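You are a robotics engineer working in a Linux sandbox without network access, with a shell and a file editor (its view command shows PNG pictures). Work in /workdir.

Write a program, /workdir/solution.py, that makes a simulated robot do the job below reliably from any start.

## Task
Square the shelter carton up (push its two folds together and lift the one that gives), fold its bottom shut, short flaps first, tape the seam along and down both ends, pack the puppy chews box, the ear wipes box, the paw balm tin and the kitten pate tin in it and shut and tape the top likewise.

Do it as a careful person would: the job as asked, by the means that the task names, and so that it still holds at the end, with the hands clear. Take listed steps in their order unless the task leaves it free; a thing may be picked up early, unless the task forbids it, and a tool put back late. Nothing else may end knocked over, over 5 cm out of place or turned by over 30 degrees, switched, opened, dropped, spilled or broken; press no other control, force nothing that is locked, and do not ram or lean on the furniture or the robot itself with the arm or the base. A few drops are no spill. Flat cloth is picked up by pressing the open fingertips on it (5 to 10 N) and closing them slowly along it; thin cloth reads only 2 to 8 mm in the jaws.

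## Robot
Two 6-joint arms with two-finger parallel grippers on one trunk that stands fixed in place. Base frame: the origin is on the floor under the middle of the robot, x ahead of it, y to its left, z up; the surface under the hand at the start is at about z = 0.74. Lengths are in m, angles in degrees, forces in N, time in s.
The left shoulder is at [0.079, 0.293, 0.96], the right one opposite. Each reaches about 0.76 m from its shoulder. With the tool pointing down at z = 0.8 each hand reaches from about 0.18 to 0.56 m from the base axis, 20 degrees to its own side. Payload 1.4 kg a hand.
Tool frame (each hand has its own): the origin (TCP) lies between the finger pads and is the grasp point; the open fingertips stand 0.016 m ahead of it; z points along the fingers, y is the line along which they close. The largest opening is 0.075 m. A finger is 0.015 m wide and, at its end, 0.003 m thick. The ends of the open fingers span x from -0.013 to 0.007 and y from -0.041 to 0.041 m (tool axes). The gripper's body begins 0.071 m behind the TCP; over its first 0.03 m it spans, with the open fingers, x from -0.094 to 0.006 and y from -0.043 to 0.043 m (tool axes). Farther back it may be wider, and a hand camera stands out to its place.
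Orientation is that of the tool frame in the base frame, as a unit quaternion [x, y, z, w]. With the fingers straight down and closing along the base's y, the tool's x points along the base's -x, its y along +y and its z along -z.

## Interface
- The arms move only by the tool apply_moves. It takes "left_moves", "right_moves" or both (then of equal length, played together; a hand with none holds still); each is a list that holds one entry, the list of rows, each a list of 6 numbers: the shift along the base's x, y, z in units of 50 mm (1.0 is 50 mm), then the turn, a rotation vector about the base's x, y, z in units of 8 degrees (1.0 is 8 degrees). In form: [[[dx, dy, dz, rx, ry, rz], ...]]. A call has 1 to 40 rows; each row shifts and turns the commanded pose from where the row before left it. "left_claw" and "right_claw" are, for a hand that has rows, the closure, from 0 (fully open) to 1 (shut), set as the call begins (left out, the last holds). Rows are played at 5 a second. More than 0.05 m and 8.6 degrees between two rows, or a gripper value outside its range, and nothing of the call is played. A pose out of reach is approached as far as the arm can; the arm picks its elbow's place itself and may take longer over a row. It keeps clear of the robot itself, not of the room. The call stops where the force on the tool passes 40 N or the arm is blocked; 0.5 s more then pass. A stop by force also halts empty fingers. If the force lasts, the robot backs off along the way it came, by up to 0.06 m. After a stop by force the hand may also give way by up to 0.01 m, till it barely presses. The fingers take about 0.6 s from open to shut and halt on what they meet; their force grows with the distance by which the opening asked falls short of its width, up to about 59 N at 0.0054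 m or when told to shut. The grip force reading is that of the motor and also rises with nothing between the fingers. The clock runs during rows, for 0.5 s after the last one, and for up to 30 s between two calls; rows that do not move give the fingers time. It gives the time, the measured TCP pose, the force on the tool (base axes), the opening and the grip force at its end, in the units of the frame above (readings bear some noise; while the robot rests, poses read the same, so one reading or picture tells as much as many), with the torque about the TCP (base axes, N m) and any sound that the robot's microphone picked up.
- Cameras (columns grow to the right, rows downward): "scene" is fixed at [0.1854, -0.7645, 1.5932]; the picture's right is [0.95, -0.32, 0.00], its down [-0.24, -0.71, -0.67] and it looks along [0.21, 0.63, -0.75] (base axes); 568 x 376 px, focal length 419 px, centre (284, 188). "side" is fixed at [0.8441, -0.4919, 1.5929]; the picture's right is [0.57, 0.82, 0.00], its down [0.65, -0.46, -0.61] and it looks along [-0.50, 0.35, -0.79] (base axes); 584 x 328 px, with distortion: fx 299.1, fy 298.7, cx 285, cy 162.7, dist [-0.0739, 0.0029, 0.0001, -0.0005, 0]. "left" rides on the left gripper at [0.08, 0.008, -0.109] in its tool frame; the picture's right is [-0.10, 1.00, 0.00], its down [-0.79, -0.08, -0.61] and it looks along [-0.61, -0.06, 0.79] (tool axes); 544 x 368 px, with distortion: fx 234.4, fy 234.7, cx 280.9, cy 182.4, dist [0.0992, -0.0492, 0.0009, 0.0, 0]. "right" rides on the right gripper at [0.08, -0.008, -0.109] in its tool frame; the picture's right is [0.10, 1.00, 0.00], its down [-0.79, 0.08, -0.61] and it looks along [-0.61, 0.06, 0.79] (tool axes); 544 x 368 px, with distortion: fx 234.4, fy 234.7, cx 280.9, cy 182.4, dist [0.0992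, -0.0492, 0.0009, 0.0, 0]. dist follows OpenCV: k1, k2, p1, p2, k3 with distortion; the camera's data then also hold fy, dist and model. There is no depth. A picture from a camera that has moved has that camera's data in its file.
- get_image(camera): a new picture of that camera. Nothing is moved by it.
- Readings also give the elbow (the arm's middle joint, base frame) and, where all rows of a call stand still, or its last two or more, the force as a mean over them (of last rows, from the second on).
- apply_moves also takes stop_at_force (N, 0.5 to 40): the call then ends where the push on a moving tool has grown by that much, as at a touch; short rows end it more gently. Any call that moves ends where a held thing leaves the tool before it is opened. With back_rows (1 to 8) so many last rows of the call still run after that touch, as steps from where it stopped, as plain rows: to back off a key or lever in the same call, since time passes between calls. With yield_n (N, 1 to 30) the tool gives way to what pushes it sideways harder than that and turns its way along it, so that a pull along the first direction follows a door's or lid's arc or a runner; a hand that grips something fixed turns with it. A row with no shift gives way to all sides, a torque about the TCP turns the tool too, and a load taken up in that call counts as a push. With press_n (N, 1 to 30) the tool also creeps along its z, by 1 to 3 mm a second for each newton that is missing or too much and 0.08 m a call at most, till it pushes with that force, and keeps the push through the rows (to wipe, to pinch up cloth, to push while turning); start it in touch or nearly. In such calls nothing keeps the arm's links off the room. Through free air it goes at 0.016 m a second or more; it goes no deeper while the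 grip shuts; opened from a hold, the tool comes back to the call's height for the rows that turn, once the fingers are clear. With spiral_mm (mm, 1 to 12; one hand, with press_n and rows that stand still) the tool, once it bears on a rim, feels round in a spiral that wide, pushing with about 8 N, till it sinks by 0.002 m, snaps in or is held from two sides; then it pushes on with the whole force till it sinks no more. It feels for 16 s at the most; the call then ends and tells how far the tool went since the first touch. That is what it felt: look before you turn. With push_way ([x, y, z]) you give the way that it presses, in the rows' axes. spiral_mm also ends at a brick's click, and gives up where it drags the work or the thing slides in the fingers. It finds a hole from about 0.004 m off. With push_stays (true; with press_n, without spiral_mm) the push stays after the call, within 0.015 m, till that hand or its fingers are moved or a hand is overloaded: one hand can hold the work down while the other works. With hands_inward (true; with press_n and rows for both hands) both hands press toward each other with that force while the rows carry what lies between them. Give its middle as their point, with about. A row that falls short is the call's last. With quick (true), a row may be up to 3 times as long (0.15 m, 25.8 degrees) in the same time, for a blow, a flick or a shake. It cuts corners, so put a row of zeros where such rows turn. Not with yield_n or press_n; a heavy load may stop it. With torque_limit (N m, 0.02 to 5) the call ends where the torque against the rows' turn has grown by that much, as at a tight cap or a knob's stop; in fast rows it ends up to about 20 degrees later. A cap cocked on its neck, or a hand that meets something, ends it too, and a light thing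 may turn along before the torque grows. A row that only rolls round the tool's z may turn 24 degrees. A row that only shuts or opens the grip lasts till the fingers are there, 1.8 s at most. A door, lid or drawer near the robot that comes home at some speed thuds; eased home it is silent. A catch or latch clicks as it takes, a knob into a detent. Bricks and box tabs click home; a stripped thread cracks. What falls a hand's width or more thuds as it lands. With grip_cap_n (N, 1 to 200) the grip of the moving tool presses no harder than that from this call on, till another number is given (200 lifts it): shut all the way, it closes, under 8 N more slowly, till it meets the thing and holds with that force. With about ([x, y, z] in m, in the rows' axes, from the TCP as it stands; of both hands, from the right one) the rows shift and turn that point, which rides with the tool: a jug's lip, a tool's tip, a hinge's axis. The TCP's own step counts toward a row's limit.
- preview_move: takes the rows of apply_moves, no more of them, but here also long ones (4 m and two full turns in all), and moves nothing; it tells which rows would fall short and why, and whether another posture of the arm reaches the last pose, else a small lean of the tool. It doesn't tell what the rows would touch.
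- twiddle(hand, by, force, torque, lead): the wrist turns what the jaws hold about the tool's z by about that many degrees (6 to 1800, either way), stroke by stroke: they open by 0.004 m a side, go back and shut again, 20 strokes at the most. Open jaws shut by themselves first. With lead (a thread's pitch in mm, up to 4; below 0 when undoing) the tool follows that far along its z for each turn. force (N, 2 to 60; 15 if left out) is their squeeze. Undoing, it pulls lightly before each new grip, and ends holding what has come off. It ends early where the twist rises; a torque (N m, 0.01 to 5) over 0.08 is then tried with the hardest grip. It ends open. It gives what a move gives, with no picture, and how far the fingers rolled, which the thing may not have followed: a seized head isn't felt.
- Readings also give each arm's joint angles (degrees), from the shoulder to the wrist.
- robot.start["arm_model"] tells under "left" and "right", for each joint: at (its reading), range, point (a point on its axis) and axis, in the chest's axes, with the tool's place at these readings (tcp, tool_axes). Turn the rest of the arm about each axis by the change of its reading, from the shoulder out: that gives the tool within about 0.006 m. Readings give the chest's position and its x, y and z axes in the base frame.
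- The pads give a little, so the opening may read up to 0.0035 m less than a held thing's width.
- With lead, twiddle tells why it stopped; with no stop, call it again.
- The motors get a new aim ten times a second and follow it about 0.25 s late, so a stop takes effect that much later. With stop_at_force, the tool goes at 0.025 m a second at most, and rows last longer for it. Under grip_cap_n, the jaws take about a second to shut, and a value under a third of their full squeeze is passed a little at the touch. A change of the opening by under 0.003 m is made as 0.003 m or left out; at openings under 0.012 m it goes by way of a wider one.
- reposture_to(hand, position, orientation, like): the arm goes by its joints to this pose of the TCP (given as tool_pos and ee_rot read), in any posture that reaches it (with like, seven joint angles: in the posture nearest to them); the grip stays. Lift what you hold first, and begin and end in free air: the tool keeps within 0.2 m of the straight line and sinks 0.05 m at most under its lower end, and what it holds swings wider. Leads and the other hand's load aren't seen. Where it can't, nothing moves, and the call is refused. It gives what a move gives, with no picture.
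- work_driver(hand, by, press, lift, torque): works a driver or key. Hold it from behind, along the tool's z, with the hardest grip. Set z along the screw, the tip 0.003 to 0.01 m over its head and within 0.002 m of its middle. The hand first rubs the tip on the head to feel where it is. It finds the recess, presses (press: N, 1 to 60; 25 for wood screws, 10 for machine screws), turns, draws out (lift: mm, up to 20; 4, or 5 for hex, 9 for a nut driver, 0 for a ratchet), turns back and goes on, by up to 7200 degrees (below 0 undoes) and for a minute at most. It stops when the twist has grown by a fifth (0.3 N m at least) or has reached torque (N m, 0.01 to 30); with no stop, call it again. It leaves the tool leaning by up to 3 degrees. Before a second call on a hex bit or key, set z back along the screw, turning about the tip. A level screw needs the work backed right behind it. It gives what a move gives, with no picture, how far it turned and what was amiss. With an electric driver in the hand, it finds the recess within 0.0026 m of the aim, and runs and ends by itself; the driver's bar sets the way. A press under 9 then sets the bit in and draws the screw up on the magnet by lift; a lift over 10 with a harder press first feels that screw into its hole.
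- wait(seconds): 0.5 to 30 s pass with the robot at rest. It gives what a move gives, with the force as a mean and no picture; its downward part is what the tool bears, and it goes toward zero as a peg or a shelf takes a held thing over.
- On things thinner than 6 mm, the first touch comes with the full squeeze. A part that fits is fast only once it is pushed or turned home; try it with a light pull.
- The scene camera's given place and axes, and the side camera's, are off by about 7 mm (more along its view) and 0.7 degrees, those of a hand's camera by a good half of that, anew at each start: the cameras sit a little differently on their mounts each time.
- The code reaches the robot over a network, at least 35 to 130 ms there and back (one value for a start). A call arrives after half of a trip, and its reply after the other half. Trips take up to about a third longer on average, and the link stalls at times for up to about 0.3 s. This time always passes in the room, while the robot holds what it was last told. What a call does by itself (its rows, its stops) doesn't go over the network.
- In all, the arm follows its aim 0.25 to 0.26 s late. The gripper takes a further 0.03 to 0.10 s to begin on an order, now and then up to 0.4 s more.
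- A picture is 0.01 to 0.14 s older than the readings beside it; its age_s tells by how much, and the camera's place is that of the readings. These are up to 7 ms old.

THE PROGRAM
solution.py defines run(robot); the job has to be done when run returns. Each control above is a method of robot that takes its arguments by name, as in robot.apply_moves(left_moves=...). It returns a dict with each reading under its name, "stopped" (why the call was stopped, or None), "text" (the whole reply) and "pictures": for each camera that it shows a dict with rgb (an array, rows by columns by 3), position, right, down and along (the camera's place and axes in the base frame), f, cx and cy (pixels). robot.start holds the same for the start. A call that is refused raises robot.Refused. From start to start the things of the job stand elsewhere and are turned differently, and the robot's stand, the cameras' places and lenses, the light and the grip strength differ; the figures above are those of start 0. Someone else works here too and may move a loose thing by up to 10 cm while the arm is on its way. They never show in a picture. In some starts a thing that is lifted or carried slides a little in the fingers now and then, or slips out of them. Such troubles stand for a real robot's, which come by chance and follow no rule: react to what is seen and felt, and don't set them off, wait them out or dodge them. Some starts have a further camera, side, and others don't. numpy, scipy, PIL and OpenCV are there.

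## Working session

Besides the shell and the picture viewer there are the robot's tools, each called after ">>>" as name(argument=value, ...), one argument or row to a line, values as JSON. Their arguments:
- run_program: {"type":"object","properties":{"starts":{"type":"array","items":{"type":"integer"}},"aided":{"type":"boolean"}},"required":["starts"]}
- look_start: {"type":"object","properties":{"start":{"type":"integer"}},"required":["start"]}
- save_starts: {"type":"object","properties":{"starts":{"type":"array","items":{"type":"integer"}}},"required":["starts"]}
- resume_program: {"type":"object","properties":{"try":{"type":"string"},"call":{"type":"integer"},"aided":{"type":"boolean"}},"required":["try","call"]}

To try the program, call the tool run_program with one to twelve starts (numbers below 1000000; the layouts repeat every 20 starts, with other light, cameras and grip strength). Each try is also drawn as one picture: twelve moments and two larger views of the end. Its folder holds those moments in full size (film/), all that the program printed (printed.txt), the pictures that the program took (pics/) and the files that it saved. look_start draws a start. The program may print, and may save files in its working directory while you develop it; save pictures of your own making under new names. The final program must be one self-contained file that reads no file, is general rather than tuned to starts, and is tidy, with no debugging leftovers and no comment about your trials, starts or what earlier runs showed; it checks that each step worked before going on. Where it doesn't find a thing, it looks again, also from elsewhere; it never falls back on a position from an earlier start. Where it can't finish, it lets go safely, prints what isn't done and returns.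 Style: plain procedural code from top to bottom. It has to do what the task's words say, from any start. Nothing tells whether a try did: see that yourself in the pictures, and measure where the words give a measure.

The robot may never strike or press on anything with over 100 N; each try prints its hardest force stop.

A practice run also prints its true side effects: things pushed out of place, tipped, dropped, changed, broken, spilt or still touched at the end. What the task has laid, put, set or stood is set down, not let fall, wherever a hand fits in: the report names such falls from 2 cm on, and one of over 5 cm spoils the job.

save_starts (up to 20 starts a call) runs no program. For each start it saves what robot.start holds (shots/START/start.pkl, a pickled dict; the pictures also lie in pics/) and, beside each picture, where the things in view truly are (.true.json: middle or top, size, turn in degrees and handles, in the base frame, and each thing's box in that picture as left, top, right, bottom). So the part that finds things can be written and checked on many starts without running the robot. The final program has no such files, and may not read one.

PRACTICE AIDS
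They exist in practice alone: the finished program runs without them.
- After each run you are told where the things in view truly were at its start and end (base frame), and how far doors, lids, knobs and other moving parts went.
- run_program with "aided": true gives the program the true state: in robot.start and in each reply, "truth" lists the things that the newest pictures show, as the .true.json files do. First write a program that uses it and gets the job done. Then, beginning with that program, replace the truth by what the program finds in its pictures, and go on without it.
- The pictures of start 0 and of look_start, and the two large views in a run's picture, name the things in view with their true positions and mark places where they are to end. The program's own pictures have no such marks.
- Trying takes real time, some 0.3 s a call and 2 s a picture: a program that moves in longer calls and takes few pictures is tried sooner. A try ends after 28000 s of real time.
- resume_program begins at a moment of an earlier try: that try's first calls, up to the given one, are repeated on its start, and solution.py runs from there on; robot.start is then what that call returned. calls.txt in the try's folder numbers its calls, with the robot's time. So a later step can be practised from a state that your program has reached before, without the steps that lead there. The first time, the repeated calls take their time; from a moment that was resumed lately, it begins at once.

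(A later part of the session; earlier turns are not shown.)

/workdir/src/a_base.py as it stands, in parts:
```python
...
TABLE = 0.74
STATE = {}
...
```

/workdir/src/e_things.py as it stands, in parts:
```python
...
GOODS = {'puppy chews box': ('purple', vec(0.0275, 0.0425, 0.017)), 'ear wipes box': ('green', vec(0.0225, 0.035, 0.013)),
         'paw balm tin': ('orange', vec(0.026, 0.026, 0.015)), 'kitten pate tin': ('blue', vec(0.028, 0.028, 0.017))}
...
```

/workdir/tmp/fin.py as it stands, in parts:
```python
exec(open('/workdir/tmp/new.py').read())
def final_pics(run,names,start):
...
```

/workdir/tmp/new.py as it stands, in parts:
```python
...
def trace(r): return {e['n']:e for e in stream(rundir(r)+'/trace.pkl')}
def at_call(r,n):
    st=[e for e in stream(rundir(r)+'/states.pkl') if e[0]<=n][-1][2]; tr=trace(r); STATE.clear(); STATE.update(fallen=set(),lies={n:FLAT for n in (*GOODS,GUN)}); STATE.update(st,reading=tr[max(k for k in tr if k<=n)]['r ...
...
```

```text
truly, at the start (base frame, m): shelter carton middle [0.409, -0.147, 0.742], turned -88.0 degrees; puppy chews box middle [0.287, 0.169, 0.757], turned -158.0 degrees; shelter carton inside top [0.365, -0.148, 0.818], turned -88.0 degrees; ear wipes box middle [0.516, 0.163, 0.753], turned -35.0 degrees; paw balm tin middle [0.499, 0.043, 0.755], turned 37.0 degrees; kitten pate tin middle [0.392, 0.021, 0.757], turned 95.0 degrees; keeper cap middle [0.327, 0.465, 0.749], turned -98.0 degrees; shelter carton left bottom flap middle [0.323, -0.115, 0.748], turned to 0.0 degrees (shut 90.0, open 0.0); shelter carton front bottom flap middle [0.321, -0.15, 0.742], turned to 0.0 degrees (shut 90.0, open 0.0); shelter carton left wall middle [0.408, -0.112, 0.748], turned to 2.0 degrees (shut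 90.0, open 0.0); spinner base middle [0.466, 0.568, 0.756], turned -91.0 degrees; treat tube middle [0.302, 0.325, 0.781], turned -88.0 degrees; shelter carton back bottom flap middle [0.326, -0.3, 0.751], turned to 0.0 degrees (shut 90.0, open 0.0); shelter carton left top flap middle [0.493, -0.109, 0.748], turned to 0.0 degrees (shut 90.0, open 0.0); shelter carton back wall middle [0.415, -0.297, 0.751], turned to 178.0 degrees (shut 90.0, open 0.0); shelter carton front top flap middle [0.498, -0.144, 0.742], turned to 0.0 degrees (shut 90.0, open 0.0)
truly, at the end (base frame, m): shelter carton middle [0.475, -0.134, 0.792], turned -53.0 degrees; puppy chews box middle [0.417, -0.109, 0.764], turned -145.0 degrees; shelter carton inside top [0.413, -0.18, 0.748], turned -53.0 degrees; ear wipes box middle [0.472, -0.185, 0.76], turned -144.0 degrees; paw balm tin middle [0.37, -0.165, 0.762], turned 128.0 degrees; kitten pate tin middle [0.416, -0.212, 0.763], turned -48.0 degrees; shelter carton left top flap middle [0.37, -0.121, 0.839], turned to 90.6 degrees (shut 90.0, open 0.0); shelter carton left wall middle [0.346, -0.091, 0.792], turned to 89.7 degrees (shut 90.0, open 0.0); shelter carton back top flap middle [0.383, -0.203, 0.843], turned to 90.3 degrees (shut 90.0, open 0.0); shelter carton front top flap middle [0.444, -0.157, 0.843], turned to 90.4 degrees (shut 90.0, open 0.0); shelter carton left bottom flap middle [0.37, -0.121, 0.745], turned to 89.7 degrees (shut 90.0, open 0.0); shelter carton back wall middle [0.352, -0.226, 0.792], turned to 90.3 degrees (shut 90.0, open 0.0); shelter carton back bottom flap middle [0.383, -0.203, 0.742], turned to 90.0 degrees (shut 90.0, open 0.0); shelter carton front bottom flap middle [0.444, -0.157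, 0.742], turned to 90.0 degrees (shut 90.0, open 0.0); red tape gun middle [0.399, -0.492, 0.769], turned 16.0 degrees; wiring chart middle [0.682, -0.099, 0.873], turned 89.0 degrees
truly, parts that move: shelter carton left bottom flap turns from 90 (shut) to 0 (open) degrees: 0 at the start, 0 to 155.9 on the way, 89.7 at the end; shelter carton front bottom flap turns from 90 (shut) to 0 (open) degrees: 0 at the start, -0.7 to 90.4 on the way, 90 at the end; shelter carton left wall turns from 90 (shut) to 0 (open) degrees: 2 at the start, 2 to 135 on the way, 89.7 at the end; shelter carton back bottom flap turns from 90 (shut) to 0 (open) degrees: 0 at the start, -1.2 to 90.4 on the way, 90 at the end; shelter carton left top flap turns from 90 (shut) to 0 (open) degrees: 0 at the start, -2.4 to 138.7 on the way, 90.6 at the end; shelter carton back wall turns from 90 (shut) to 0 (open) degrees: 178 at the start, 45 to 178 on the way, 90.3 at the end; shelter carton front top flap turns from 90 (shut) to 0 (open) degrees: 0 at the start, -0.8 to 90.4 on the way, 90.4 at the end; shelter carton back top flap turns from 90 (shut) to 0 (open) degrees: 0 at the start, -0.5 to 90.4 on the way, 90.3 at the end

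start 516: the program ran to its end; ended at 1109 s after 519 calls; force stops 0; side effects: none; picture: runs/100_start516/film.png
truly, at the start (base frame, m): shelter carton middle [0.421, -0.127, 0.742], turned -71.0 degrees; puppy chews box middle [0.363, 0.118, 0.757], turned -179.0 degrees; shelter carton inside top [0.379, -0.142, 0.818], turned -71.0 degrees; ear wipes box middle [0.416, 0.223, 0.753], turned -166.0 degrees; paw balm tin middle [0.502, 0.268, 0.755], turned -110.0 degrees; kitten pate tin middle [0.55, 0.102, 0.757], turned 112.0 degrees; treat tube middle [0.337, 0.371, 0.781], turned -82.0 degrees; keeper cap middle [0.347, 0.512, 0.749], turned -92.0 degrees; shelter carton left bottom flap middle [0.329, -0.123, 0.748], turned to 0.0 degrees (shut 90.0, open 0.0); shelter carton front bottom flap middle [0.337, -0.157, 0.742], turned to 0.0 degrees (shut 90.0, open 0.0); treat tube middle [0.447, 0.376, 0.781], turned -79.0 degrees; shelter carton left wall middle [0.409, -0.094, 0.748], turned to 2.0 degrees (shut 90.0, open 0.0); shelter carton left top flap middle [0.49, -0.066, 0.748], turned to 0.0 degrees (shut 90.0, open 0.0); shelter carton back bottom flap middle [0.387, -0.298, 0.751], turned to 0.0 degrees (shut 90.0, open 0.0); shelter carton front top flap middle [0.505, -0.098, 0.742], turned to 0.0 degrees (shut 90.0, open 0.0); spinner base middle [0.474, 0.629, 0.756], turned -85.0 degrees
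truly, at the end (base frame, m): shelter carton middle [0.475, -0.139, 0.792], turned -53.0 degrees; paw balm tin middle [0.363, -0.171, 0.762], turned 80.0 degrees; kitten pate tin middle [0.415, -0.22, 0.763], turned 48.0 degrees; shelter carton left top flap middle [0.37, -0.126, 0.839], turned to 90.0 degrees (shut 90.0, open 0.0); shelter carton left wall middle [0.347, -0.096, 0.792], turned to 89.3 degrees (shut 90.0, open 0.0); shelter carton back top flap middle [0.383, -0.209, 0.843], turned to 90.3 degrees (shut 90.0, open 0.0); shelter carton front top flap middle [0.444, -0.162, 0.843], turned to 90.3 degrees (shut 90.0, open 0.0); shelter carton left bottom flap middle [0.37, -0.126, 0.745], turned to 89.7 degrees (shut 90.0, open 0.0); shelter carton back wall middle [0.353, -0.232, 0.792], turned to 90.7 degrees (shut 90.0, open 0.0); shelter carton right top flap middle [0.458, -0.245, 0.839], turned to 90.1 degrees (shut 90.0, open 0.0); shelter carton back bottom flap middle [0.383, -0.209, 0.742], turned to 90.0 degrees (shut 90.0, open 0.0); shelter carton right wall middle [0.481, -0.275, 0.792], turned to 89.3 degrees (shut 90.0, open 0.0); red tape gun middle [0.522, -0.474, 0.769], turned 10.0 degrees
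truly, parts that move: shelter carton left bottom flap turns from 90 (shut) to 0 (open) degrees: 0 at the start, 0 to 154.9 on the way, 89.7 at the end; shelter carton front bottom flap turns from 90 (shut) to 0 (open) degrees: 0 at the start, 0 to 90.4 on the way, 90.1 at the end; shelter carton left wall turns from 90 (shut) to 0 (open) degrees: 2 at the start, 2 to 135 on the way, 89.3 at the end; shelter carton left top flap turns from 90 (shut) to 0 (open) degrees: 0 at the start, -2.6 to 138.6 on the way, 90 at the end; shelter carton back bottom flap turns from 90 (shut) to 0 (open) degrees: 0 at the start, 0 to 90.4 on the way, 90 at the end; shelter carton front top flap turns from 90 (shut) to 0 (open) degrees: 0 at the start, -0.1 to 90.4 on the way, 90.3 at the end; shelter carton right bottom flap turns from 90 (shut) to 0 (open) degrees: -0 at the start, -0 to 155.1 on the way, 89.8 at the end; shelter carton back wall turns from 90 (shut) to 0 (open) degrees: 178 at the start, 45 to 178 on the way, 90.7 at the end

start 517: the program ran to its end; ended at 1121 s after 526 calls; force stops 0; side effects: none; picture: runs/100_start517/film.png
truly, at the start (base frame, m): shelter carton middle [0.472, -0.051, 0.742], turned -85.0 degrees; puppy chews box middle [0.444, 0.123, 0.757], turned -167.0 degrees; shelter carton inside top [0.428, -0.055, 0.818], turned -85.0 degrees; ear wipes box middle [0.48, 0.302, 0.753], turned -33.0 degrees; paw balm tin middle [0.608, 0.119, 0.755], turned -97.0 degrees; kitten pate tin middle [0.347, 0.239, 0.757], turned -154.0 degrees; shelter carton front bottom flap middle [0.384, -0.059, 0.742], turned to 0.0 degrees (shut 90.0, open 0.0); shelter carton left bottom flap middle [0.384, -0.023, 0.748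], turned to 0.0 degrees (shut 90.0, open 0.0); shelter carton back bottom flap middle [0.396, -0.208, 0.751], turned to 0.0 degrees (shut 90.0, open 0.0); shelter carton right bottom flap middle [0.403, -0.243, 0.744], turned to -0.0 degrees (shut 90.0, open 0.0); shelter carton left wall middle [0.469, -0.016, 0.748], turned to 2.0 degrees (shut 90.0, open 0.0); shelter carton back wall middle [0.485, -0.2, 0.751], turned to 178.0 degrees (shut 90.0, open 0.0); treat tube middle [0.337, 0.409, 0.781], turned -82.0 degrees; shelter carton right wall middle [0.488, -0.236, 0.744], turned to 2.0 degrees (shut 90.0, open 0.0); treat tube middle [0.447, 0.414, 0.781], turned -79.0 degrees; shelter carton front top flap middle [0.561, -0.043, 0.742], turned to 0.0 degrees (shut 90.0, open 0.0)
truly, at the end (base frame, m): shelter carton middle [0.473, -0.137, 0.792], turned -53.0 degrees; puppy chews box middle [0.416, -0.122, 0.764], turned 28.0 degrees; shelter carton inside top [0.411, -0.183, 0.748], turned -53.0 degrees; ear wipes box middle [0.474, -0.19, 0.76], turned -146.0 degrees; paw balm tin middle [0.361, -0.166, 0.762], turned -67.0 degrees; kitten pate tin middle [0.414, -0.217, 0.763], turned -81.0 degrees; shelter carton left top flap middle [0.369, -0.125, 0.839], turned to 90.0 degrees (shut 90.0, open 0.0); shelter carton left wall middle [0.345, -0.094, 0.792], turned to 89.1 degrees (shut 90.0, open 0.0); shelter carton back top flap middle [0.382, -0.208, 0.843], turned to 90.3 degrees (shut 90.0, open 0.0); shelter carton front top flap middle [0.442, -0.16, 0.843], turned to 90.3 degrees (shut 90.0, open 0.0); shelter carton left bottom flap middle [0.369, -0.125, 0.745], turned to 89.7 degrees (shut 90.0, open 0.0); shelter carton back wall middle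 [0.351, -0.231, 0.792], turned to 90.9 degrees (shut 90.0, open 0.0); shelter carton right top flap middle [0.456, -0.244, 0.839], turned to 90.0 degrees (shut 90.0, open 0.0); shelter carton back bottom flap middle [0.382, -0.208, 0.742], turned to 90.0 degrees (shut 90.0, open 0.0); shelter carton right wall middle [0.479, -0.274, 0.792], turned to 89.1 degrees (shut 90.0, open 0.0); red tape gun middle [0.531, -0.454, 0.769], turned 10.0 degrees
truly, parts that move: shelter carton front bottom flap turns from 90 (shut) to 0 (open) degrees: 0 at the start, -0.6 to 90.4 on the way, 90.1 at the end; shelter carton left bottom flap turns from 90 (shut) to 0 (open) degrees: 0 at the start, 0 to 155.3 on the way, 89.7 at the end; shelter carton back bottom flap turns from 90 (shut) to 0 (open) degrees: 0 at the start, -1 to 90.3 on the way, 90 at the end; shelter carton right bottom flap turns from 90 (shut) to 0 (open) degrees: -0 at the start, -0 to 154.5 on the way, 89.7 at the end; shelter carton left wall turns from 90 (shut) to 0 (open) degrees: 2 at the start, 2 to 135 on the way, 89.1 at the end; shelter carton back wall turns from 90 (shut) to 0 (open) degrees: 178 at the start, 45 to 178 on the way, 90.9 at the end; shelter carton right wall turns from 90 (shut) to 0 (open) degrees: 2 at the start, 2 to 135 on the way, 89.1 at the end; shelter carton front top flap turns from 90 (shut) to 0 (open) degrees: 0 at the start, -2.5 to 90.3 on the way, 90.3 at the end

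start 518: the program ran to its end; ended at 1076 s after 504 calls; force stops 0; side effects: none; picture: runs/100_start518/film.png
truly, at the start (base frame, m): puppy chews box middle [0.49, 0.182, 0.757], turned 55.0 degrees; shelter carton inside top [0.436, -0.147, 0.818], turned -126.0 degrees; ear wipes box middle [0.34, 0.042, 0.753], turned 151.0 degrees; paw balm tin middle [0.506, 0.022, 0.755], turned 160.0 degrees; kitten pate tin middle [0.339, 0.143, 0.757], turned -67.0 degrees; shelter carton back bottom flap middle [0.311, -0.241, 0.751], turned to 0.0 degrees (shut 90.0, open 0.0); shelter carton right bottom flap middle [0.294, -0.272, 0.744], turned to -0.0 degrees (shut 90.0, open 0.0); shelter carton back wall middle [0.383, -0.294, 0.751], turned to 178.0 degrees (shut 90.0, open 0.0); shelter carton right wall middle [0.362, -0.322, 0.744], turned to 2.0 degrees (shut 90.0, open 0.0); shelter carton front bottom flap middle [0.4, -0.12, 0.742], turned to 0.0 degrees (shut 90.0, open 0.0); shelter carton left bottom flap middle [0.424, -0.095, 0.748], turned to 0.0 degrees (shut 90.0, open 0.0); shelter carton back top flap middle [0.454, -0.347, 0.751], turned to 0.0 degrees (shut 90.0, open 0.0); shelter carton left wall middle [0.493, -0.145, 0.748], turned to 2.0 degrees (shut 90.0, open 0.0); shelter carton right top flap middle [0.43, -0.373, 0.744], turned to -0.0 degrees (shut 90.0, open 0.0); shelter carton front top flap middle [0.543, -0.226, 0.742], turned to 0.0 degrees (shut 90.0, open 0.0); shelter carton left top flap middle [0.561, -0.196, 0.748], turned to 0.0 degrees (shut 90.0, open 0.0)
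truly, at the end (base frame, m): shelter carton middle [0.476, -0.137, 0.792], turned -54.0 degrees; puppy chews box middle [0.418, -0.118, 0.764], turned 36.0 degrees; shelter carton inside top [0.414, -0.183, 0.748], turned -54.0 degrees; ear wipes box middle [0.469, -0.188, 0.76], turned 36.0 degrees; paw balm tin middle [0.374, -0.176, 0.761], turned -105.0 degrees; shelter carton left top flap middle [0.37, -0.124, 0.839], turned to 90.0 degrees (shut 90.0, open 0.0); shelter carton left wall middle [0.347, -0.093, 0.792], turned to 89.7 degrees (shut 90.0, open 0.0); shelter carton back top flap middle [0.383, -0.206, 0.843], turned to 90.3 degrees (shut 90.0, open 0.0); shelter carton front top flap middle [0.445, -0.16, 0.843], turned to 90.3 degrees (shut 90.0, open 0.0); shelter carton left bottom flap middle [0.37, -0.124, 0.745], turned to 89.7 degrees (shut 90.0, open 0.0); shelter carton back wall middle [0.352, -0.229, 0.792], turned to 90.3 degrees (shut 90.0, open 0.0); shelter carton right top flap middle [0.458, -0.242, 0.839], turned to 90.0 degrees (shut 90.0, open 0.0); shelter carton back bottom flap middle [0.383, -0.206, 0.742], turned to 90.0 degrees (shut 90.0, open 0.0); shelter carton right bottom flap middle [0.458, -0.242, 0.745], turned to 89.7 degrees (shut 90.0, open 0.0); shelter carton right wall middle [0.48, -0.273, 0.792], turned to 89.7 degrees (shut 90.0, open 0.0); red tape gun middle [0.463, -0.55, 0.769], turned 1.0 degrees
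truly, parts that move: shelter carton back bottom flap turns from 90 (shut) to 0 (open) degrees: 0 at the start, 0 to 90.3 on the way, 90 at the end; shelter carton right bottom flap turns from 90 (shut) to 0 (open) degrees: -0 at the start, -0 to 154.7 on the way, 89.7 at the end; shelter carton back wall turns from 90 (shut) to 0 (open) degrees: 178 at the start, 45 to 178 on the way, 90.3 at the end; shelter carton right wall turns from 90 (shut) to 0 (open) degrees: 2 at the start, 2 to 135 on the way, 89.7 at the end; shelter carton front bottom flap turns from 90 (shut) to 0 (open) degrees: 0 at the start, 0 to 90.4 on the way, 90.1 at the end; shelter carton left bottom flap turns from 90 (shut) to 0 (open) degrees: 0 at the start, 0 to 155.1 on the way, 89.7 at the end; shelter carton back top flap turns from 90 (shut) to 0 (open) degrees: 0 at the start, -0.2 to 90.4 on the way, 90.3 at the end; shelter carton left wall turns from 90 (shut) to 0 (open) degrees: 2 at the start, 2 to 135 on the way, 89.7 at the end

start 519: the program ran to its end; ended at 1270 s after 607 calls; force stops 0; side effects: none; picture: runs/100_start519/film.png
truly, at the start (base frame, m): puppy chews box middle [0.287, 0.02, 0.757], turned -150.0 degrees; shelter carton inside top [0.287, -0.224, 0.818], turned -82.0 degrees; ear wipes box middle [0.409, 0.184, 0.753], turned 84.0 degrees; paw balm tin middle [0.391, 0.096, 0.755], turned -149.0 degrees; kitten pate tin middle [0.466, -0.004, 0.757], turned 49.0 degrees; treat tube middle [0.256, 0.29, 0.781], turned -86.0 degrees; keeper cap middle [0.276, 0.43, 0.749], turned -96.0 degrees; treat tube middle [0.366, 0.287, 0.781], turned -83.0 degrees; shelter carton left wall middle [0.326, -0.183, 0.748],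 turned to 2.0 degrees (shut 90.0, open 0.0); shelter carton left bottom flap middle [0.242, -0.195, 0.748], turned to 0.0 degrees (shut 90.0, open 0.0); shelter carton front bottom flap middle [0.243, -0.23, 0.742], turned to 0.0 degrees (shut 90.0, open 0.0); shelter carton left top flap middle [0.41, -0.172, 0.748], turned to 0.0 degrees (shut 90.0, open 0.0); shelter carton front top flap middle [0.419, -0.206, 0.742], turned to 0.0 degrees (shut 90.0, open 0.0); shelter carton back wall middle [0.352, -0.367, 0.751], turned to 178.0 degrees (shut 90.0, open 0.0); shelter carton back bottom flap middle [0.264, -0.379, 0.751], turned to 0.0 degrees (shut 90.0, open 0.0); spinner base middle [0.41, 0.538, 0.756], turned -89.0 degrees
truly, at the end (base frame, m): shelter carton middle [0.449, -0.142, 0.792], turned -55.0 degrees; puppy chews box middle [0.392, -0.116, 0.764], turned 37.0 degrees; shelter carton inside top [0.386, -0.186, 0.748], turned -55.0 degrees; ear wipes box middle [0.444, -0.188, 0.76], turned -141.0 degrees; paw balm tin middle [0.34, -0.166, 0.762], turned -34.0 degrees; kitten pate tin middle [0.401, -0.239, 0.764], turned 33.0 degrees; shelter carton left top flap middle [0.344, -0.127, 0.839], turned to 90.0 degrees (shut 90.0, open 0.0); shelter carton left wall middle [0.321, -0.095, 0.792], turned to 89.8 degrees (shut 90.0, open 0.0); shelter carton back top flap middle [0.355, -0.209, 0.843], turned to 90.3 degrees (shut 90.0, open 0.0); shelter carton front top flap middle [0.418, -0.164, 0.843], turned to 90.3 degrees (shut 90.0, open 0.0); shelter carton left bottom flap middle [0.344, -0.127, 0.745], turned to 89.7 degrees (shut 90.0, open 0.0); shelter carton back wall middle [0.324, -0.231, 0.792], turned to 90.2 degrees (shut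 90.0, open 0.0); shelter carton back bottom flap middle [0.355, -0.209, 0.742], turned to 90.0 degrees (shut 90.0, open 0.0); shelter carton right wall middle [0.451, -0.278, 0.792], turned to 89.8 degrees (shut 90.0, open 0.0); red tape gun middle [0.376, -0.536, 0.769], turned -3.0 degrees; treat tube middle [0.256, 0.29, 0.781], turned -86.0 degrees
truly, parts that move: shelter carton left wall turns from 90 (shut) to 0 (open) degrees: 2 at the start, 2 to 135 on the way, 89.8 at the end; shelter carton left bottom flap turns from 90 (shut) to 0 (open) degrees: 0 at the start, 0 to 152 on the way, 89.7 at the end; shelter carton front bottom flap turns from 90 (shut) to 0 (open) degrees: 0 at the start, -1.3 to 90.3 on the way, 90.1 at the end; shelter carton left top flap turns from 90 (shut) to 0 (open) degrees: 0 at the start, -1.8 to 138.6 on the way, 90 at the end; shelter carton front top flap turns from 90 (shut) to 0 (open) degrees: 0 at the start, 0 to 90.3 on the way, 90.3 at the end; shelter carton back wall turns from 90 (shut) to 0 (open) degrees: 178 at the start, 45 to 178 on the way, 90.2 at the end; shelter carton back bottom flap turns from 90 (shut) to 0 (open) degrees: 0 at the start, -1.5 to 90.3 on the way, 90 at the end; shelter carton back top flap turns from 90 (shut) to 0 (open) degrees: 0 at the start, 0 to 90.3 on the way, 90.3 at the end

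start 521: the program ran to its end; ended at 1226 s after 577 calls; force stops 0; side effects: ear wipes box was let fall 2 cm into its place; picture: runs/100_start521/film.png
truly, at the start (base frame, m): shelter carton middle [0.35, -0.124, 0.742], turned -125.0 degrees; puppy chews box middle [0.606, -0.095, 0.757], turned 137.0 degrees; shelter carton inside top [0.313, -0.099, 0.818], turned -125.0 degrees; ear wipes box middle [0.547, 0.02, 0.753], turned -105.0 degrees; paw balm tin middle [0.468, 0.097, 0.755], turned 69.0 degrees; kitten pate tin middle [0.505, -0.274, 0.757], turned 88.0 degrees; shelter carton back wall middle [0.264, -0.247, 0.751], turned to 178.0 degrees (shut 90.0, open 0.0); shelter carton back top flap middle [0.337, -0.298, 0.751], turned to 0.0 degrees (shut 90.0, open 0.0); shelter carton back bottom flap middle [0.191, -0.196, 0.751], turned to 0.0 degrees (shut 90.0, open 0.0); shelter carton front top flap middle [0.423, -0.175, 0.742], turned to 0.0 degrees (shut 90.0, open 0.0); shelter carton left wall middle [0.37, -0.095, 0.748], turned to 2.0 degrees (shut 90.0, open 0.0); shelter carton left top flap middle [0.44, -0.144, 0.748], turned to 0.0 degrees (shut 90.0, open 0.0); shelter carton front bottom flap middle [0.277, -0.073, 0.742], turned to 0.0 degrees (shut 90.0, open 0.0); shelter carton left bottom flap middle [0.3, -0.047, 0.748], turned to 0.0 degrees (shut 90.0, open 0.0); red tape gun middle [0.135, -0.513, 0.769], turned -19.0 degrees; wiring chart middle [0.607, -0.393, 0.873], turned 50.0 degrees
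truly, at the end (base frame, m): shelter carton middle [0.431, -0.114, 0.792], turned -57.0 degrees; puppy chews box middle [0.38, -0.104, 0.764], turned -139.0 degrees; shelter carton inside top [0.367, -0.157, 0.748], turned -57.0 degrees; ear wipes box middle [0.437, -0.179, 0.76], turned 33.0 degrees; paw balm tin middle [0.325, -0.146, 0.762], turned 162.0 degrees; kitten pate tin middle [0.375, -0.205, 0.764], turned 133.0 degrees; shelter carton left top flap middle [0.327, -0.096, 0.839], turned to 90.0 degrees (shut 90.0, open 0.0); shelter carton back top flap middle [0.335, -0.179, 0.843], turned to 90.3 degrees (shut 90.0, open 0.0); shelter carton front top flap middle [0.399, -0.135, 0.843], turned to 90.3 degrees (shut 90.0, open 0.0); shelter carton left wall middle [0.305, -0.064, 0.792], turned to 89.6 degrees (shut 90.0, open 0.0); shelter carton back wall middle [0.303, -0.2, 0.792], turned to 90.4 degrees (shut 90.0, open 0.0); shelter carton right top flap middle [0.408, -0.219, 0.839], turned to 90.0 degrees (shut 90.0, open 0.0); shelter carton left bottom flap middle [0.327, -0.096, 0.745], turned to 89.7 degrees (shut 90.0, open 0.0); shelter carton back bottom flap middle [0.335, -0.179, 0.742], turned to 90.0 degrees (shut 90.0, open 0.0); leaflet middle [0.379, -0.662, 0.873], turned -130.0 degrees; shelter carton right wall middle [0.429, -0.251, 0.792], turned to 89.6 degrees (shut 90.0, open 0.0)
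truly, parts that move: shelter carton back wall turns from 90 (shut) to 0 (open) degrees: 178 at the start, 45 to 178 on the way, 90.4 at the end; shelter carton back top flap turns from 90 (shut) to 0 (open) degrees: 0 at the start, -0.3 to 90.4 on the way, 90.3 at the end; shelter carton back bottom flap turns from 90 (shut) to 0 (open) degrees: 0 at the start, 0 to 90.3 on the way, 90 at the end; shelter carton front top flap turns from 90 (shut) to 0 (open) degrees: 0 at the start, 0 to 90.3 on the way, 90.3 at the end; shelter carton left wall turns from 90 (shut) to 0 (open) degrees: 2 at the start, 2 to 135 on the way, 89.6 at the end; shelter carton left top flap turns from 90 (shut) to 0 (open) degrees: 0 at the start, -1.4 to 138.6 on the way, 90 at the end; shelter carton front bottom flap turns from 90 (shut) to 0 (open) degrees: 0 at the start, 0 to 90.4 on the way, 90 at the end; shelter carton left bottom flap turns from 90 (shut) to 0 (open) degrees: 0 at the start, 0 to 153.5 on the way, 89.7 at the end

start 525: the program ran to its end; ended at 1024 s after 487 calls; force stops 0; side effects: none; picture: runs/100_start525/film.png
truly, at the start (base frame, m): shelter carton middle [0.391, -0.176, 0.742], turned -95.0 degrees; puppy chews box middle [0.329, 0.032, 0.757], turned 178.0 degrees; shelter carton inside top [0.347, -0.172, 0.818], turned -95.0 degrees; ear wipes box middle [0.45, 0.142, 0.753], turned -89.0 degrees; paw balm tin middle [0.562, 0.003, 0.755], turned 87.0 degrees; kitten pate tin middle [0.532, 0.102, 0.757], turned 172.0 degrees; shelter carton front bottom flap middle [0.303, -0.169, 0.742], turned to 0.0 degrees (shut 90.0, open 0.0); keeper cap middle [0.372, 0.438, 0.749], turned -102.0 degrees; treat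 tube middle [0.337, 0.3, 0.781], turned -92.0 degrees; shelter carton left bottom flap middle [0.31, -0.134, 0.748], turned to 0.0 degrees (shut 90.0, open 0.0); shelter carton back bottom flap middle [0.29, -0.318, 0.751], turned to 0.0 degrees (shut 90.0, open 0.0); shelter carton left wall middle [0.394, -0.141, 0.748], turned to 2.0 degrees (shut 90.0, open 0.0); shelter carton back wall middle [0.378, -0.326, 0.751], turned to 178.0 degrees (shut 90.0, open 0.0); shelter carton right wall middle [0.375, -0.361, 0.744], turned to 2.0 degrees (shut 90.0, open 0.0); shelter carton front top flap middle [0.48, -0.184, 0.742], turned to 0.0 degrees (shut 90.0, open 0.0); shelter carton left top flap middle [0.479, -0.149, 0.748], turned to 0.0 degrees (shut 90.0, open 0.0)
truly, at the end (base frame, m): shelter carton middle [0.475, -0.137, 0.792], turned -52.0 degrees; puppy chews box middle [0.415, -0.118, 0.764], turned 33.0 degrees; shelter carton inside top [0.414, -0.184, 0.748], turned -52.0 degrees; ear wipes box middle [0.472, -0.188, 0.76], turned -142.0 degrees; paw balm tin middle [0.366, -0.171, 0.762], turned 117.0 degrees; kitten pate tin middle [0.413, -0.219, 0.763], turned 91.0 degrees; shelter carton left top flap middle [0.37, -0.126, 0.839], turned to 90.0 degrees (shut 90.0, open 0.0); shelter carton left wall middle [0.346, -0.096, 0.792], turned to 89.6 degrees (shut 90.0, open 0.0); shelter carton back top flap middle [0.384, -0.208, 0.843], turned to 90.3 degrees (shut 90.0, open 0.0); shelter carton front top flap middle [0.445, -0.16, 0.843], turned to 90.3 degrees (shut 90.0, open 0.0); shelter carton left bottom flap middle [0.37, -0.126, 0.745], turned to 89.7 degrees (shut 90.0, open 0.0); shelter carton back wall middle [0.354, -0.232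, 0.792], turned to 90.4 degrees (shut 90.0, open 0.0); shelter carton back bottom flap middle [0.384, -0.208, 0.742], turned to 90.0 degrees (shut 90.0, open 0.0); shelter carton front bottom flap middle [0.445, -0.16, 0.742], turned to 90.0 degrees (shut 90.0, open 0.0); shelter carton right wall middle [0.483, -0.273, 0.792], turned to 89.6 degrees (shut 90.0, open 0.0); red tape gun middle [0.377, -0.587, 0.769], turned 1.0 degrees
truly, parts that move: shelter carton front bottom flap turns from 90 (shut) to 0 (open) degrees: 0 at the start, 0 to 90.3 on the way, 90 at the end; shelter carton left bottom flap turns from 90 (shut) to 0 (open) degrees: 0 at the start, 0 to 155 on the way, 89.7 at the end; shelter carton back bottom flap turns from 90 (shut) to 0 (open) degrees: 0 at the start, 0 to 90.3 on the way, 90 at the end; shelter carton left wall turns from 90 (shut) to 0 (open) degrees: 2 at the start, 2 to 135 on the way, 89.6 at the end; shelter carton back wall turns from 90 (shut) to 0 (open) degrees: 178 at the start, 45 to 178 on the way, 90.4 at the end; shelter carton right wall turns from 90 (shut) to 0 (open) degrees: 2 at the start, 2 to 135 on the way, 89.6 at the end; shelter carton front top flap turns from 90 (shut) to 0 (open) degrees: 0 at the start, -0.3 to 90.3 on the way, 90.3 at the end; shelter carton left top flap turns from 90 (shut) to 0 (open) degrees: 0 at the start, -1.6 to 138.6 on the way, 90 at the end

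start 526: the program ran to its end; ended at 1357 s after 636 calls; force stops 0; side effects: none; picture: runs/100_start526/film.png
truly, at the start (base frame, m): shelter carton middle [0.301, -0.112, 0.742], turned -93.0 degrees; puppy chews box middle [0.237, 0.05, 0.757], turned 89.0 degrees; shelter carton inside top [0.257, -0.11, 0.818], turned -93.0 degrees; ear wipes box middle [0.4, 0.222, 0.753], turned -54.0 degrees; paw balm tin middle [0.203, 0.237, 0.755], turned -23.0 degrees; kitten pate tin middle [0.334, 0.127, 0.757], turned 6.0 degrees; shelter carton front top flap middle [0.39, -0.116, 0.742], turned to 0.0 degrees (shut 90.0, open 0.0); shelter carton left top flap middle [0.388, -0.081, 0.748], turned to 0.0 degrees (shut 90.0, open 0.0); shelter carton left wall middle [0.303, -0.077, 0.748], turned to 2.0 degrees (shut 90.0, open 0.0); shelter carton back top flap middle [0.383, -0.266, 0.751], turned to 0.0 degrees (shut 90.0, open 0.0); shelter carton back wall middle [0.294, -0.262, 0.751], turned to 178.0 degrees (shut 90.0, open 0.0); shelter carton front bottom flap middle [0.213, -0.108, 0.742], turned to 0.0 degrees (shut 90.0, open 0.0); shelter carton left bottom flap middle [0.218, -0.073, 0.748], turned to 0.0 degrees (shut 90.0, open 0.0); shelter carton back bottom flap middle [0.205, -0.257, 0.751], turned to 0.0 degrees (shut 90.0, open 0.0); treat tube middle [0.355, 0.356, 0.781], turned -86.0 degrees; treat tube middle [0.246, 0.366, 0.781], turned -89.0 degrees
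truly, at the end (base frame, m): shelter carton middle [0.413, -0.17, 0.792], turned -62.0 degrees; shelter carton inside top [0.345, -0.207, 0.748], turned -62.0 degrees; ear wipes box middle [0.402, -0.219, 0.76], turned -151.0 degrees; paw balm tin middle [0.305, -0.188, 0.762], turned 105.0 degrees; kitten pate tin middle [0.345, -0.245, 0.764], turned -164.0 degrees; shelter carton left top flap middle [0.311, -0.143, 0.839], turned to 90.0 degrees (shut 90.0, open 0.0); shelter carton left wall middle [0.292, -0.11, 0.792], turned to 89.1 degrees (shut 90.0, open 0.0); shelter carton back top flap middle [0.312, -0.227, 0.843], turned to 90.3 degrees (shut 90.0, open 0.0); shelter carton front top flap middle [0.379, -0.189, 0.843], turned to 90.3 degrees (shut 90.0, open 0.0); shelter carton left bottom flap middle [0.311, -0.143, 0.745], turned to 89.7 degrees (shut 90.0, open 0.0); shelter carton back wall middle [0.279, -0.246, 0.792], turned to 90.9 degrees (shut 90.0, open 0.0); shelter carton back bottom flap middle [0.312, -0.227, 0.742], turned to 90.0 degrees (shut 90.0, open 0.0); red tape gun middle [0.32, -0.441, 0.769], turned 5.0 degrees; wiring chart middle [0.614, -0.069, 0.873], turned 88.0 degrees
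truly, parts that move: shelter carton front top flap turns from 90 (shut) to 0 (open) degrees: 0 at the start, -3.7 to 90.3 on the way, 90.3 at the end; shelter carton left top flap turns from 90 (shut) to 0 (open) degrees: 0 at the start, 0 to 138.7 on the way, 90 at the end; shelter carton left wall turns from 90 (shut) to 0 (open) degrees: 2 at the start, 2 to 135 on the way, 89.1 at the end; shelter carton back top flap turns from 90 (shut) to 0 (open) degrees: 0 at the start, 0 to 90.4 on the way, 90.3 at the end; shelter carton back wall turns from 90 (shut) to 0 (open) degrees: 178 at the start, 45 to 178 on the way, 90.9 at the end; shelter carton front bottom flap turns from 90 (shut) to 0 (open) degrees: 0 at the start, 0 to 90.4 on the way, 90.1 at the end; shelter carton left bottom flap turns from 90 (shut) to 0 (open) degrees: 0 at the start, 0 to 154.4 on the way, 89.7 at the end; shelter carton back bottom flap turns from 90 (shut) to 0 (open) degrees: 0 at the start, 0 to 90.3 on the way, 90 at the end

start 528: the program ran to its end; ended at 1182 s after 551 calls; force stops 0; side effects: none; picture: runs/100_start528/film.png
truly, at the start (base frame, m): shelter carton middle [0.333, -0.142, 0.742], turned -89.0 degrees; puppy chews box middle [0.199, 0.058, 0.757], turned 163.0 degrees; shelter carton inside top [0.288, -0.143, 0.818], turned -89.0 degrees; ear wipes box middle [0.359, 0.176, 0.753], turned 116.0 degrees; paw balm tin middle [0.311, 0.051, 0.755], turned -9.0 degrees; kitten pate tin middle [0.407, 0.045, 0.757], turned -16.0 degrees; shelter carton left wall middle [0.332, -0.107, 0.748], turned to 2.0 degrees (shut 90.0, open 0.0); shelter carton left bottom flap middle [0.247, -0.109, 0.748], turned to 0.0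 degrees (shut 90.0, open 0.0); shelter carton front bottom flap middle [0.244, -0.144, 0.742], turned to 0.0 degrees (shut 90.0, open 0.0); shelter carton left top flap middle [0.417, -0.106, 0.748], turned to 0.0 degrees (shut 90.0, open 0.0); shelter carton front top flap middle [0.422, -0.141, 0.742], turned to 0.0 degrees (shut 90.0, open 0.0); shelter carton back wall middle [0.336, -0.292, 0.751], turned to 178.0 degrees (shut 90.0, open 0.0); shelter carton back bottom flap middle [0.247, -0.294, 0.751], turned to 0.0 degrees (shut 90.0, open 0.0); shelter carton back top flap middle [0.425, -0.29, 0.751], turned to 0.0 degrees (shut 90.0, open 0.0); treat tube middle [0.322, 0.353, 0.781], turned -82.0 degrees; shelter carton right wall middle [0.336, -0.327, 0.744], turned to 2.0 degrees (shut 90.0, open 0.0)
truly, at the end (base frame, m): shelter carton middle [0.429, -0.171, 0.792], turned -59.0 degrees; puppy chews box middle [0.369, -0.159, 0.764], turned -146.0 degrees; shelter carton inside top [0.364, -0.211, 0.748], turned -59.0 degrees; ear wipes box middle [0.434, -0.243, 0.76], turned -143.0 degrees; paw balm tin middle [0.313, -0.197, 0.762], turned 5.0 degrees; kitten pate tin middle [0.375, -0.264, 0.764], turned -68.0 degrees; shelter carton left top flap middle [0.326, -0.148, 0.839], turned to 90.0 degrees (shut 90.0, open 0.0); shelter carton left wall middle [0.306, -0.115, 0.792], turned to 89.5 degrees (shut 90.0, open 0.0); shelter carton back top flap middle [0.331, -0.232, 0.843], turned to 90.3 degrees (shut 90.0, open 0.0); shelter carton front top flap middle [0.397, -0.191, 0.843], turned to 90.3 degrees (shut 90.0, open 0.0); shelter carton left bottom flap middle [0.326, -0.148, 0.745], turned to 89.7 degrees (shut 90.0, open 0.0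); shelter carton back wall middle [0.298, -0.251, 0.792], turned to 90.5 degrees (shut 90.0, open 0.0); shelter carton back bottom flap middle [0.331, -0.232, 0.742], turned to 90.0 degrees (shut 90.0, open 0.0); shelter carton front bottom flap middle [0.397, -0.191, 0.742], turned to 90.0 degrees (shut 90.0, open 0.0); red tape gun middle [0.345, -0.495, 0.769], turned 21.0 degrees; wiring chart middle [0.612, -0.05, 0.873], turned 90.0 degrees
truly, parts that move: shelter carton left wall turns from 90 (shut) to 0 (open) degrees: 2 at the start, 2 to 135 on the way, 89.5 at the end; shelter carton left bottom flap turns from 90 (shut) to 0 (open) degrees: 0 at the start, 0 to 154.9 on the way, 89.7 at the end; shelter carton front bottom flap turns from 90 (shut) to 0 (open) degrees: 0 at the start, 0 to 90.3 on the way, 90 at the end; shelter carton left top flap turns from 90 (shut) to 0 (open) degrees: 0 at the start, -3.2 to 138.7 on the way, 90 at the end; shelter carton front top flap turns from 90 (shut) to 0 (open) degrees: 0 at the start, -0.4 to 90.4 on the way, 90.3 at the end; shelter carton back wall turns from 90 (shut) to 0 (open) degrees: 178 at the start, 45 to 178 on the way, 90.5 at the end; shelter carton back bottom flap turns from 90 (shut) to 0 (open) degrees: 0 at the start, 0 to 90.3 on the way, 90 at the end; shelter carton back top flap turns from 90 (shut) to 0 (open) degrees: 0 at the start, 0 to 90.4 on the way, 90.3 at the end
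```

```bash
cd /workdir && for d in runs/100_*; do echo "== $d"; sed 's/\[[0-9@]*\]//g' $d/sum.txt | grep "SLIPPED\|FAIL\|END\|bare\|DISPL\|fallen\|not seen\|!.*stopped\|!.*reach" | grep -v "held thing left" | cut -c1-110 | tr -s ' ' | tr '\n' ';'; echo; done
```

```text
== runs/100_start512
 326 DISPLACED 0.91; 370 SLIPPED paw balm tin; 380 not seen in carton;END @576 t1231;
== runs/100_start513
END @479 t1001;
== runs/100_start514
END @496 t1080;
== runs/100_start515
END @499 t1093;
== runs/100_start516
 279 DISPLACED 0.79; 318 DISPLACED 0.77;END @519 t1109;
== runs/100_start517
END @526 t1121;
== runs/100_start518
 !373 lower_in stopped: stopped in row 5 (right hand): the force on the tool changed ;END @504 t1076;
== runs/100_start519
 62 SLIPPED puppy chews box; 348 SLIPPED ear wipes box; 360 not seen in carton; !433 lower_in stopped: stopped in row 5 (right hand): the force on the tool changed ; 500 SLIPPED tape gun;END @607 t1270;
== runs/100_start521
 361 DISPLACED 0.73; !396 lower_in stopped: stopped in row 4 (right hand): the force on the tool changed ; !439 lower_in stopped: stopped in row 5 (right hand): the force on the tool changed ;END @577 t1226;
== runs/100_start525
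END @487 t1024;
== runs/100_start526
 75 DISPLACED 0.84; 356 DISPLACED 0.48; 393 DISPLACED 0.60; 430 DISPLACED 0.30; 441 DISPLACED 0.41; 469 DISPLACED 0.50; 498 DISPLACED 0.51; 518 DISPLACED 0.44; 537 DISPLACED 0.44;END @636 t1357;
== runs/100_start528
 358 DISPLACED 0.89; !377 lower_in stopped: stopped in row 5 (right hand): the force on the tool changed ; !420 lower_in stopped: stopped in row 5 (right hand): the force on the tool changed ;END @551 t1182;
```

```bash
cd /workdir; sed -n '/^def lower_in/,/^def pack/p' src/g_goods.py; for a in 521:396 521:439 528:377 518:373; do r=${a%:*}; n=${a#*:}; echo "== $r"; grep -A5 "^$((n-1)) " runs/100_start$r/log.txt | cut -c1-130 | sed 's/| C.*//' | grep -v '!'; done
```

```text
def lower_in(name, way):
    """Sets the good in the right hand down on the carton's floor and looks whether it is there."""
    travel('right', way[0])
    if move({'right': way[1:-1]}, step=0.02):
        move({'right': way[-1:]}, step=0.01, stop_at_force=15)
    if np.linalg.norm(tool('right')[0] - way[-1][0]) > 0.035:
        move({'right': [pose for pose in way[::-1] if pose[0][2] > tool('right')[0][2]]})
        raise Displaced('the way into the carton is blocked')
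    release(0.008)
    move({'right': way[-2::-1]})
    if name not in STATE['fallen'] and not in_carton(name):
        find_again(name, way[-1][0])


def bring_within_reach(name, tilts, need):
    """Moves a good to where the right hand can take it, or else moves another good out of the way of that."""
    handy = STATE['bench'] + [-0.065, 0.21, 0]
    if not shift_good(name, handy, suits=lambda p, R: grasps('right', name, p, R, tilts)[0][0] > need + 0.5):
        zones = [(handy, np.eye(3), (0.07, 0.11, 0.1)), (STATE['things'][name][0], np.eye(3), (0.09, 0.09, 0.1))]
        gaps = {other: box_gaps(np.r_[p, 0.04][None], boxes(*zones)).min() for other, (p, _) in STATE['things'].items() if other not in (name, GUN)}
        any(shift_good(other, STATE['things'][other][0], zones) for other in sorted(gaps, key=gaps.get) if gaps[other] < 0)


def pack(name):
== 521
395 lower_in |r 409,-172,811 F1,0,1 
396 lower_in |r 413,-180,794 F-2,1,5 
397 release |r 413,-180,795 F-2,0,5 w53
398 lower_in |r 374,-165,950 F0,-1,-2 
399 travel |r 348,-99,976 F0,-1,-1 w75 
== 521
438 lower_in |r 355,-150,816 F-1,0,0
439 lower_in |r 356,-165,791 F0,0,2 
440 release |r 356,-164,792 F0,0,2 w64 
441 lower_in |r 372,-144,956 F0,0,-1 
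442 travel |r 344,-103,977 F0,0,0 w75
== 528
376 lower_in |r 399,-222,807 F-1,0,0 
377 lower_in |r 402,-238,783 F1,0,2 
378 release |r 401,-237,783 F0,0,1 w53 
379 lower_in |r 367,-211,948 F0,0,1 
380 travel |r 355,-146,978 F0,-2,0 w75 
== 518
372 lower_in |r 387,-203,817 F-1,0,-1 
373 lower_in |r 389,-221,790 F0,1,3 
374 release |r 389,-219,790 F1,0,4 w64 
375 lower_in |r 409,-195,954 F-1,0,-1 
376 travel |r 387,-143,976 F-2,-1,0 w75
```

```bash
cd /workdir && cat > tmp/q3.py <<'E'
exec(open('/workdir/tmp/new.py').read())
rows=[]
for d in sorted(glob.glob('/workdir/runs/100_*')+glob.glob('/workdir/runs/092_*')):
    r=d.split('/')[-1].replace('start',''); tr=trace(r); o=''
    for n,e in tr.items():
        if e['k'].get('stop_at_force')==15:
            at_call(r,n-1); name=STATE['load']['name']; T=lambda m:next((t for t in tr[m]['r'].get('truth',[]) if t['name']==name),None); t=T(n)
            o+=f" {name.split()[1][:2]}{'!' if e['r']['stopped'] else ' '}"+(f"{(t['centre'][2]-TABLE-.007-GOODS[name][1][2])*1000:3.0f}/{t.get('tilt',0):2.0f}" if t else '   ?  ')
            if e['r']['stopped'] and 'force' in e['r']['stopped']: rows.append(e['r']['stopped'])
    print(r,o)
print(rows[0]); print([x.split('changed')[1][:12] for x in rows])
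E
python3 tmp/q3.py; sed -n '/^def setting_down/,/^def /p;/^def way_in/,/^def /p' src/g_goods.py | head -24
```

```text
092_400  ch  11/22 wi   8/21 ba  10/ 9 pa  11/ 7
092_404  ch  10/21 wi  12/21 ba  10/11 pa  12/ 6
092_409  ch  10/20 wi  12/21 ba  15/11 pa! 24/13
092_410  ch   8/20 wi   7/20 ba   7/11 pa  10/ 4
092_411  ch  10/21 wi   7/20 ba   5/11 pa   9/ 4
092_412  ch  12/21 wi   7/20 ba  10/10 pa   9/ 4
092_413  ch  11/20 wi   8/21 ba  11/10 pa   8/ 4
092_414  ch  11/22 wi   7/21 ba  11/10 pa   8/ 4
092_415 
092_417  ch   9/20 wi   7/20 ba   7/10 pa   9/ 4
092_418  ch  10/22 wi   9/21 ba  11/12 pa! 26/13
092_419  ch  11/21 wi   8/21 ba   9/11 pa  11/ 5
100_512  ch  12/21 wi   8/21 ba   8/11 pa   8/ 4
100_513  ch  11/21 wi   7/20 ba   9/10 pa  11/ 4
100_514  ch  12/23 wi   7/20 ba  12/10 pa  12/ 4
100_515  ch   9/20 wi   7/20 ba   8/12 pa   8/ 4
100_516  ch  10/21 wi   8/21 ba  10/10 pa   7/ 7
100_517  ch   8/20 wi   8/20 ba   5/10 pa   9/ 5
100_518  ch  10/22 wi   7/21 ba  10/12 pa! 24/ 6
100_519  ch  11/23 wi   9/21 ba  10/10 pa! 26/10
100_521  ch   8/20 wi! 30/23 ba   7/13 pa! 22/13
100_525  ch  10/21 wi   7/19 ba   9/10 pa   9/ 5
100_526  ch  11/22 wi   9/22 ba  11/10 pa  13/ 4
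100_528  ch   9/20 wi! 25/17 ba   9/15 pa! 28/10
stopped in row 5 (right hand): the force on the tool changed by as much as was asked; the commanded pose now lies on the row's line, as far along as the tool got
[' by as much ', ' by as much ', ' by as much ', ' by as much ', ' by as much ', ' by as much ', ' by as much ', ' by as much ']
def setting_down(name, place, yaw, tip, *style):
    """The tool's pose that sets a good down; one that stands on edge is tipped that far, so that it settles on its face."""
    half, R = half_sizes(name), turn(yaw * Z)
    (p, axes), swing = hand_on_good(name, 0 * Z, yaw, *style), turn(tip * R[:, 1])
    middle = place + R @ [-half[2] * sin(tip), 0, half[2] * (cos(tip) - 1) + half[0] * abs(sin(tip))]
    return middle + swing @ p, swing @ axes


def shift_good(name, near, zones=(), suits=lambda place, R: True):
def way_in(name, right, away):
    """The score, tilt and poses with which the right hand can best lower a good to a slot between the upright flaps.

    It comes in upright over the seam and leans out to the slot on the way down."""
    carton, half = STATE['carton'], half_sizes(name)
    along, across = seam_axes(carton)
    place = carton['middle'] + right * along + (CARD + half[2] + 0.009 - HALF_HEIGHT) * Z
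    walls, ways = boxes(*carton_boxes()), []
    skews = (0, -8, 8, -16, 16) if is_round(name) else (0, -6, 6)
    for side, skew, tilt, lean in itertools.product((0, 180), skews, range(-18, 25, 6), range(-20, 21, 5)):
        way = [hand_on_good(name, place + share * away * across + height * Z, heading(carton) + side + skew, tilt, share * lean - (1 - share) * 8 * cos(side))
               for height, share in ((0.18, 0), (0.1, 0.5), (0.04, 1), (0, 1))]
        score = ease('right', way[::3], 0.06)
        if score > 0:
            balls = np.vstack([arm_balls('right', *pose, 2 * half[0] + 0.004) for pose in way[1:]])
```

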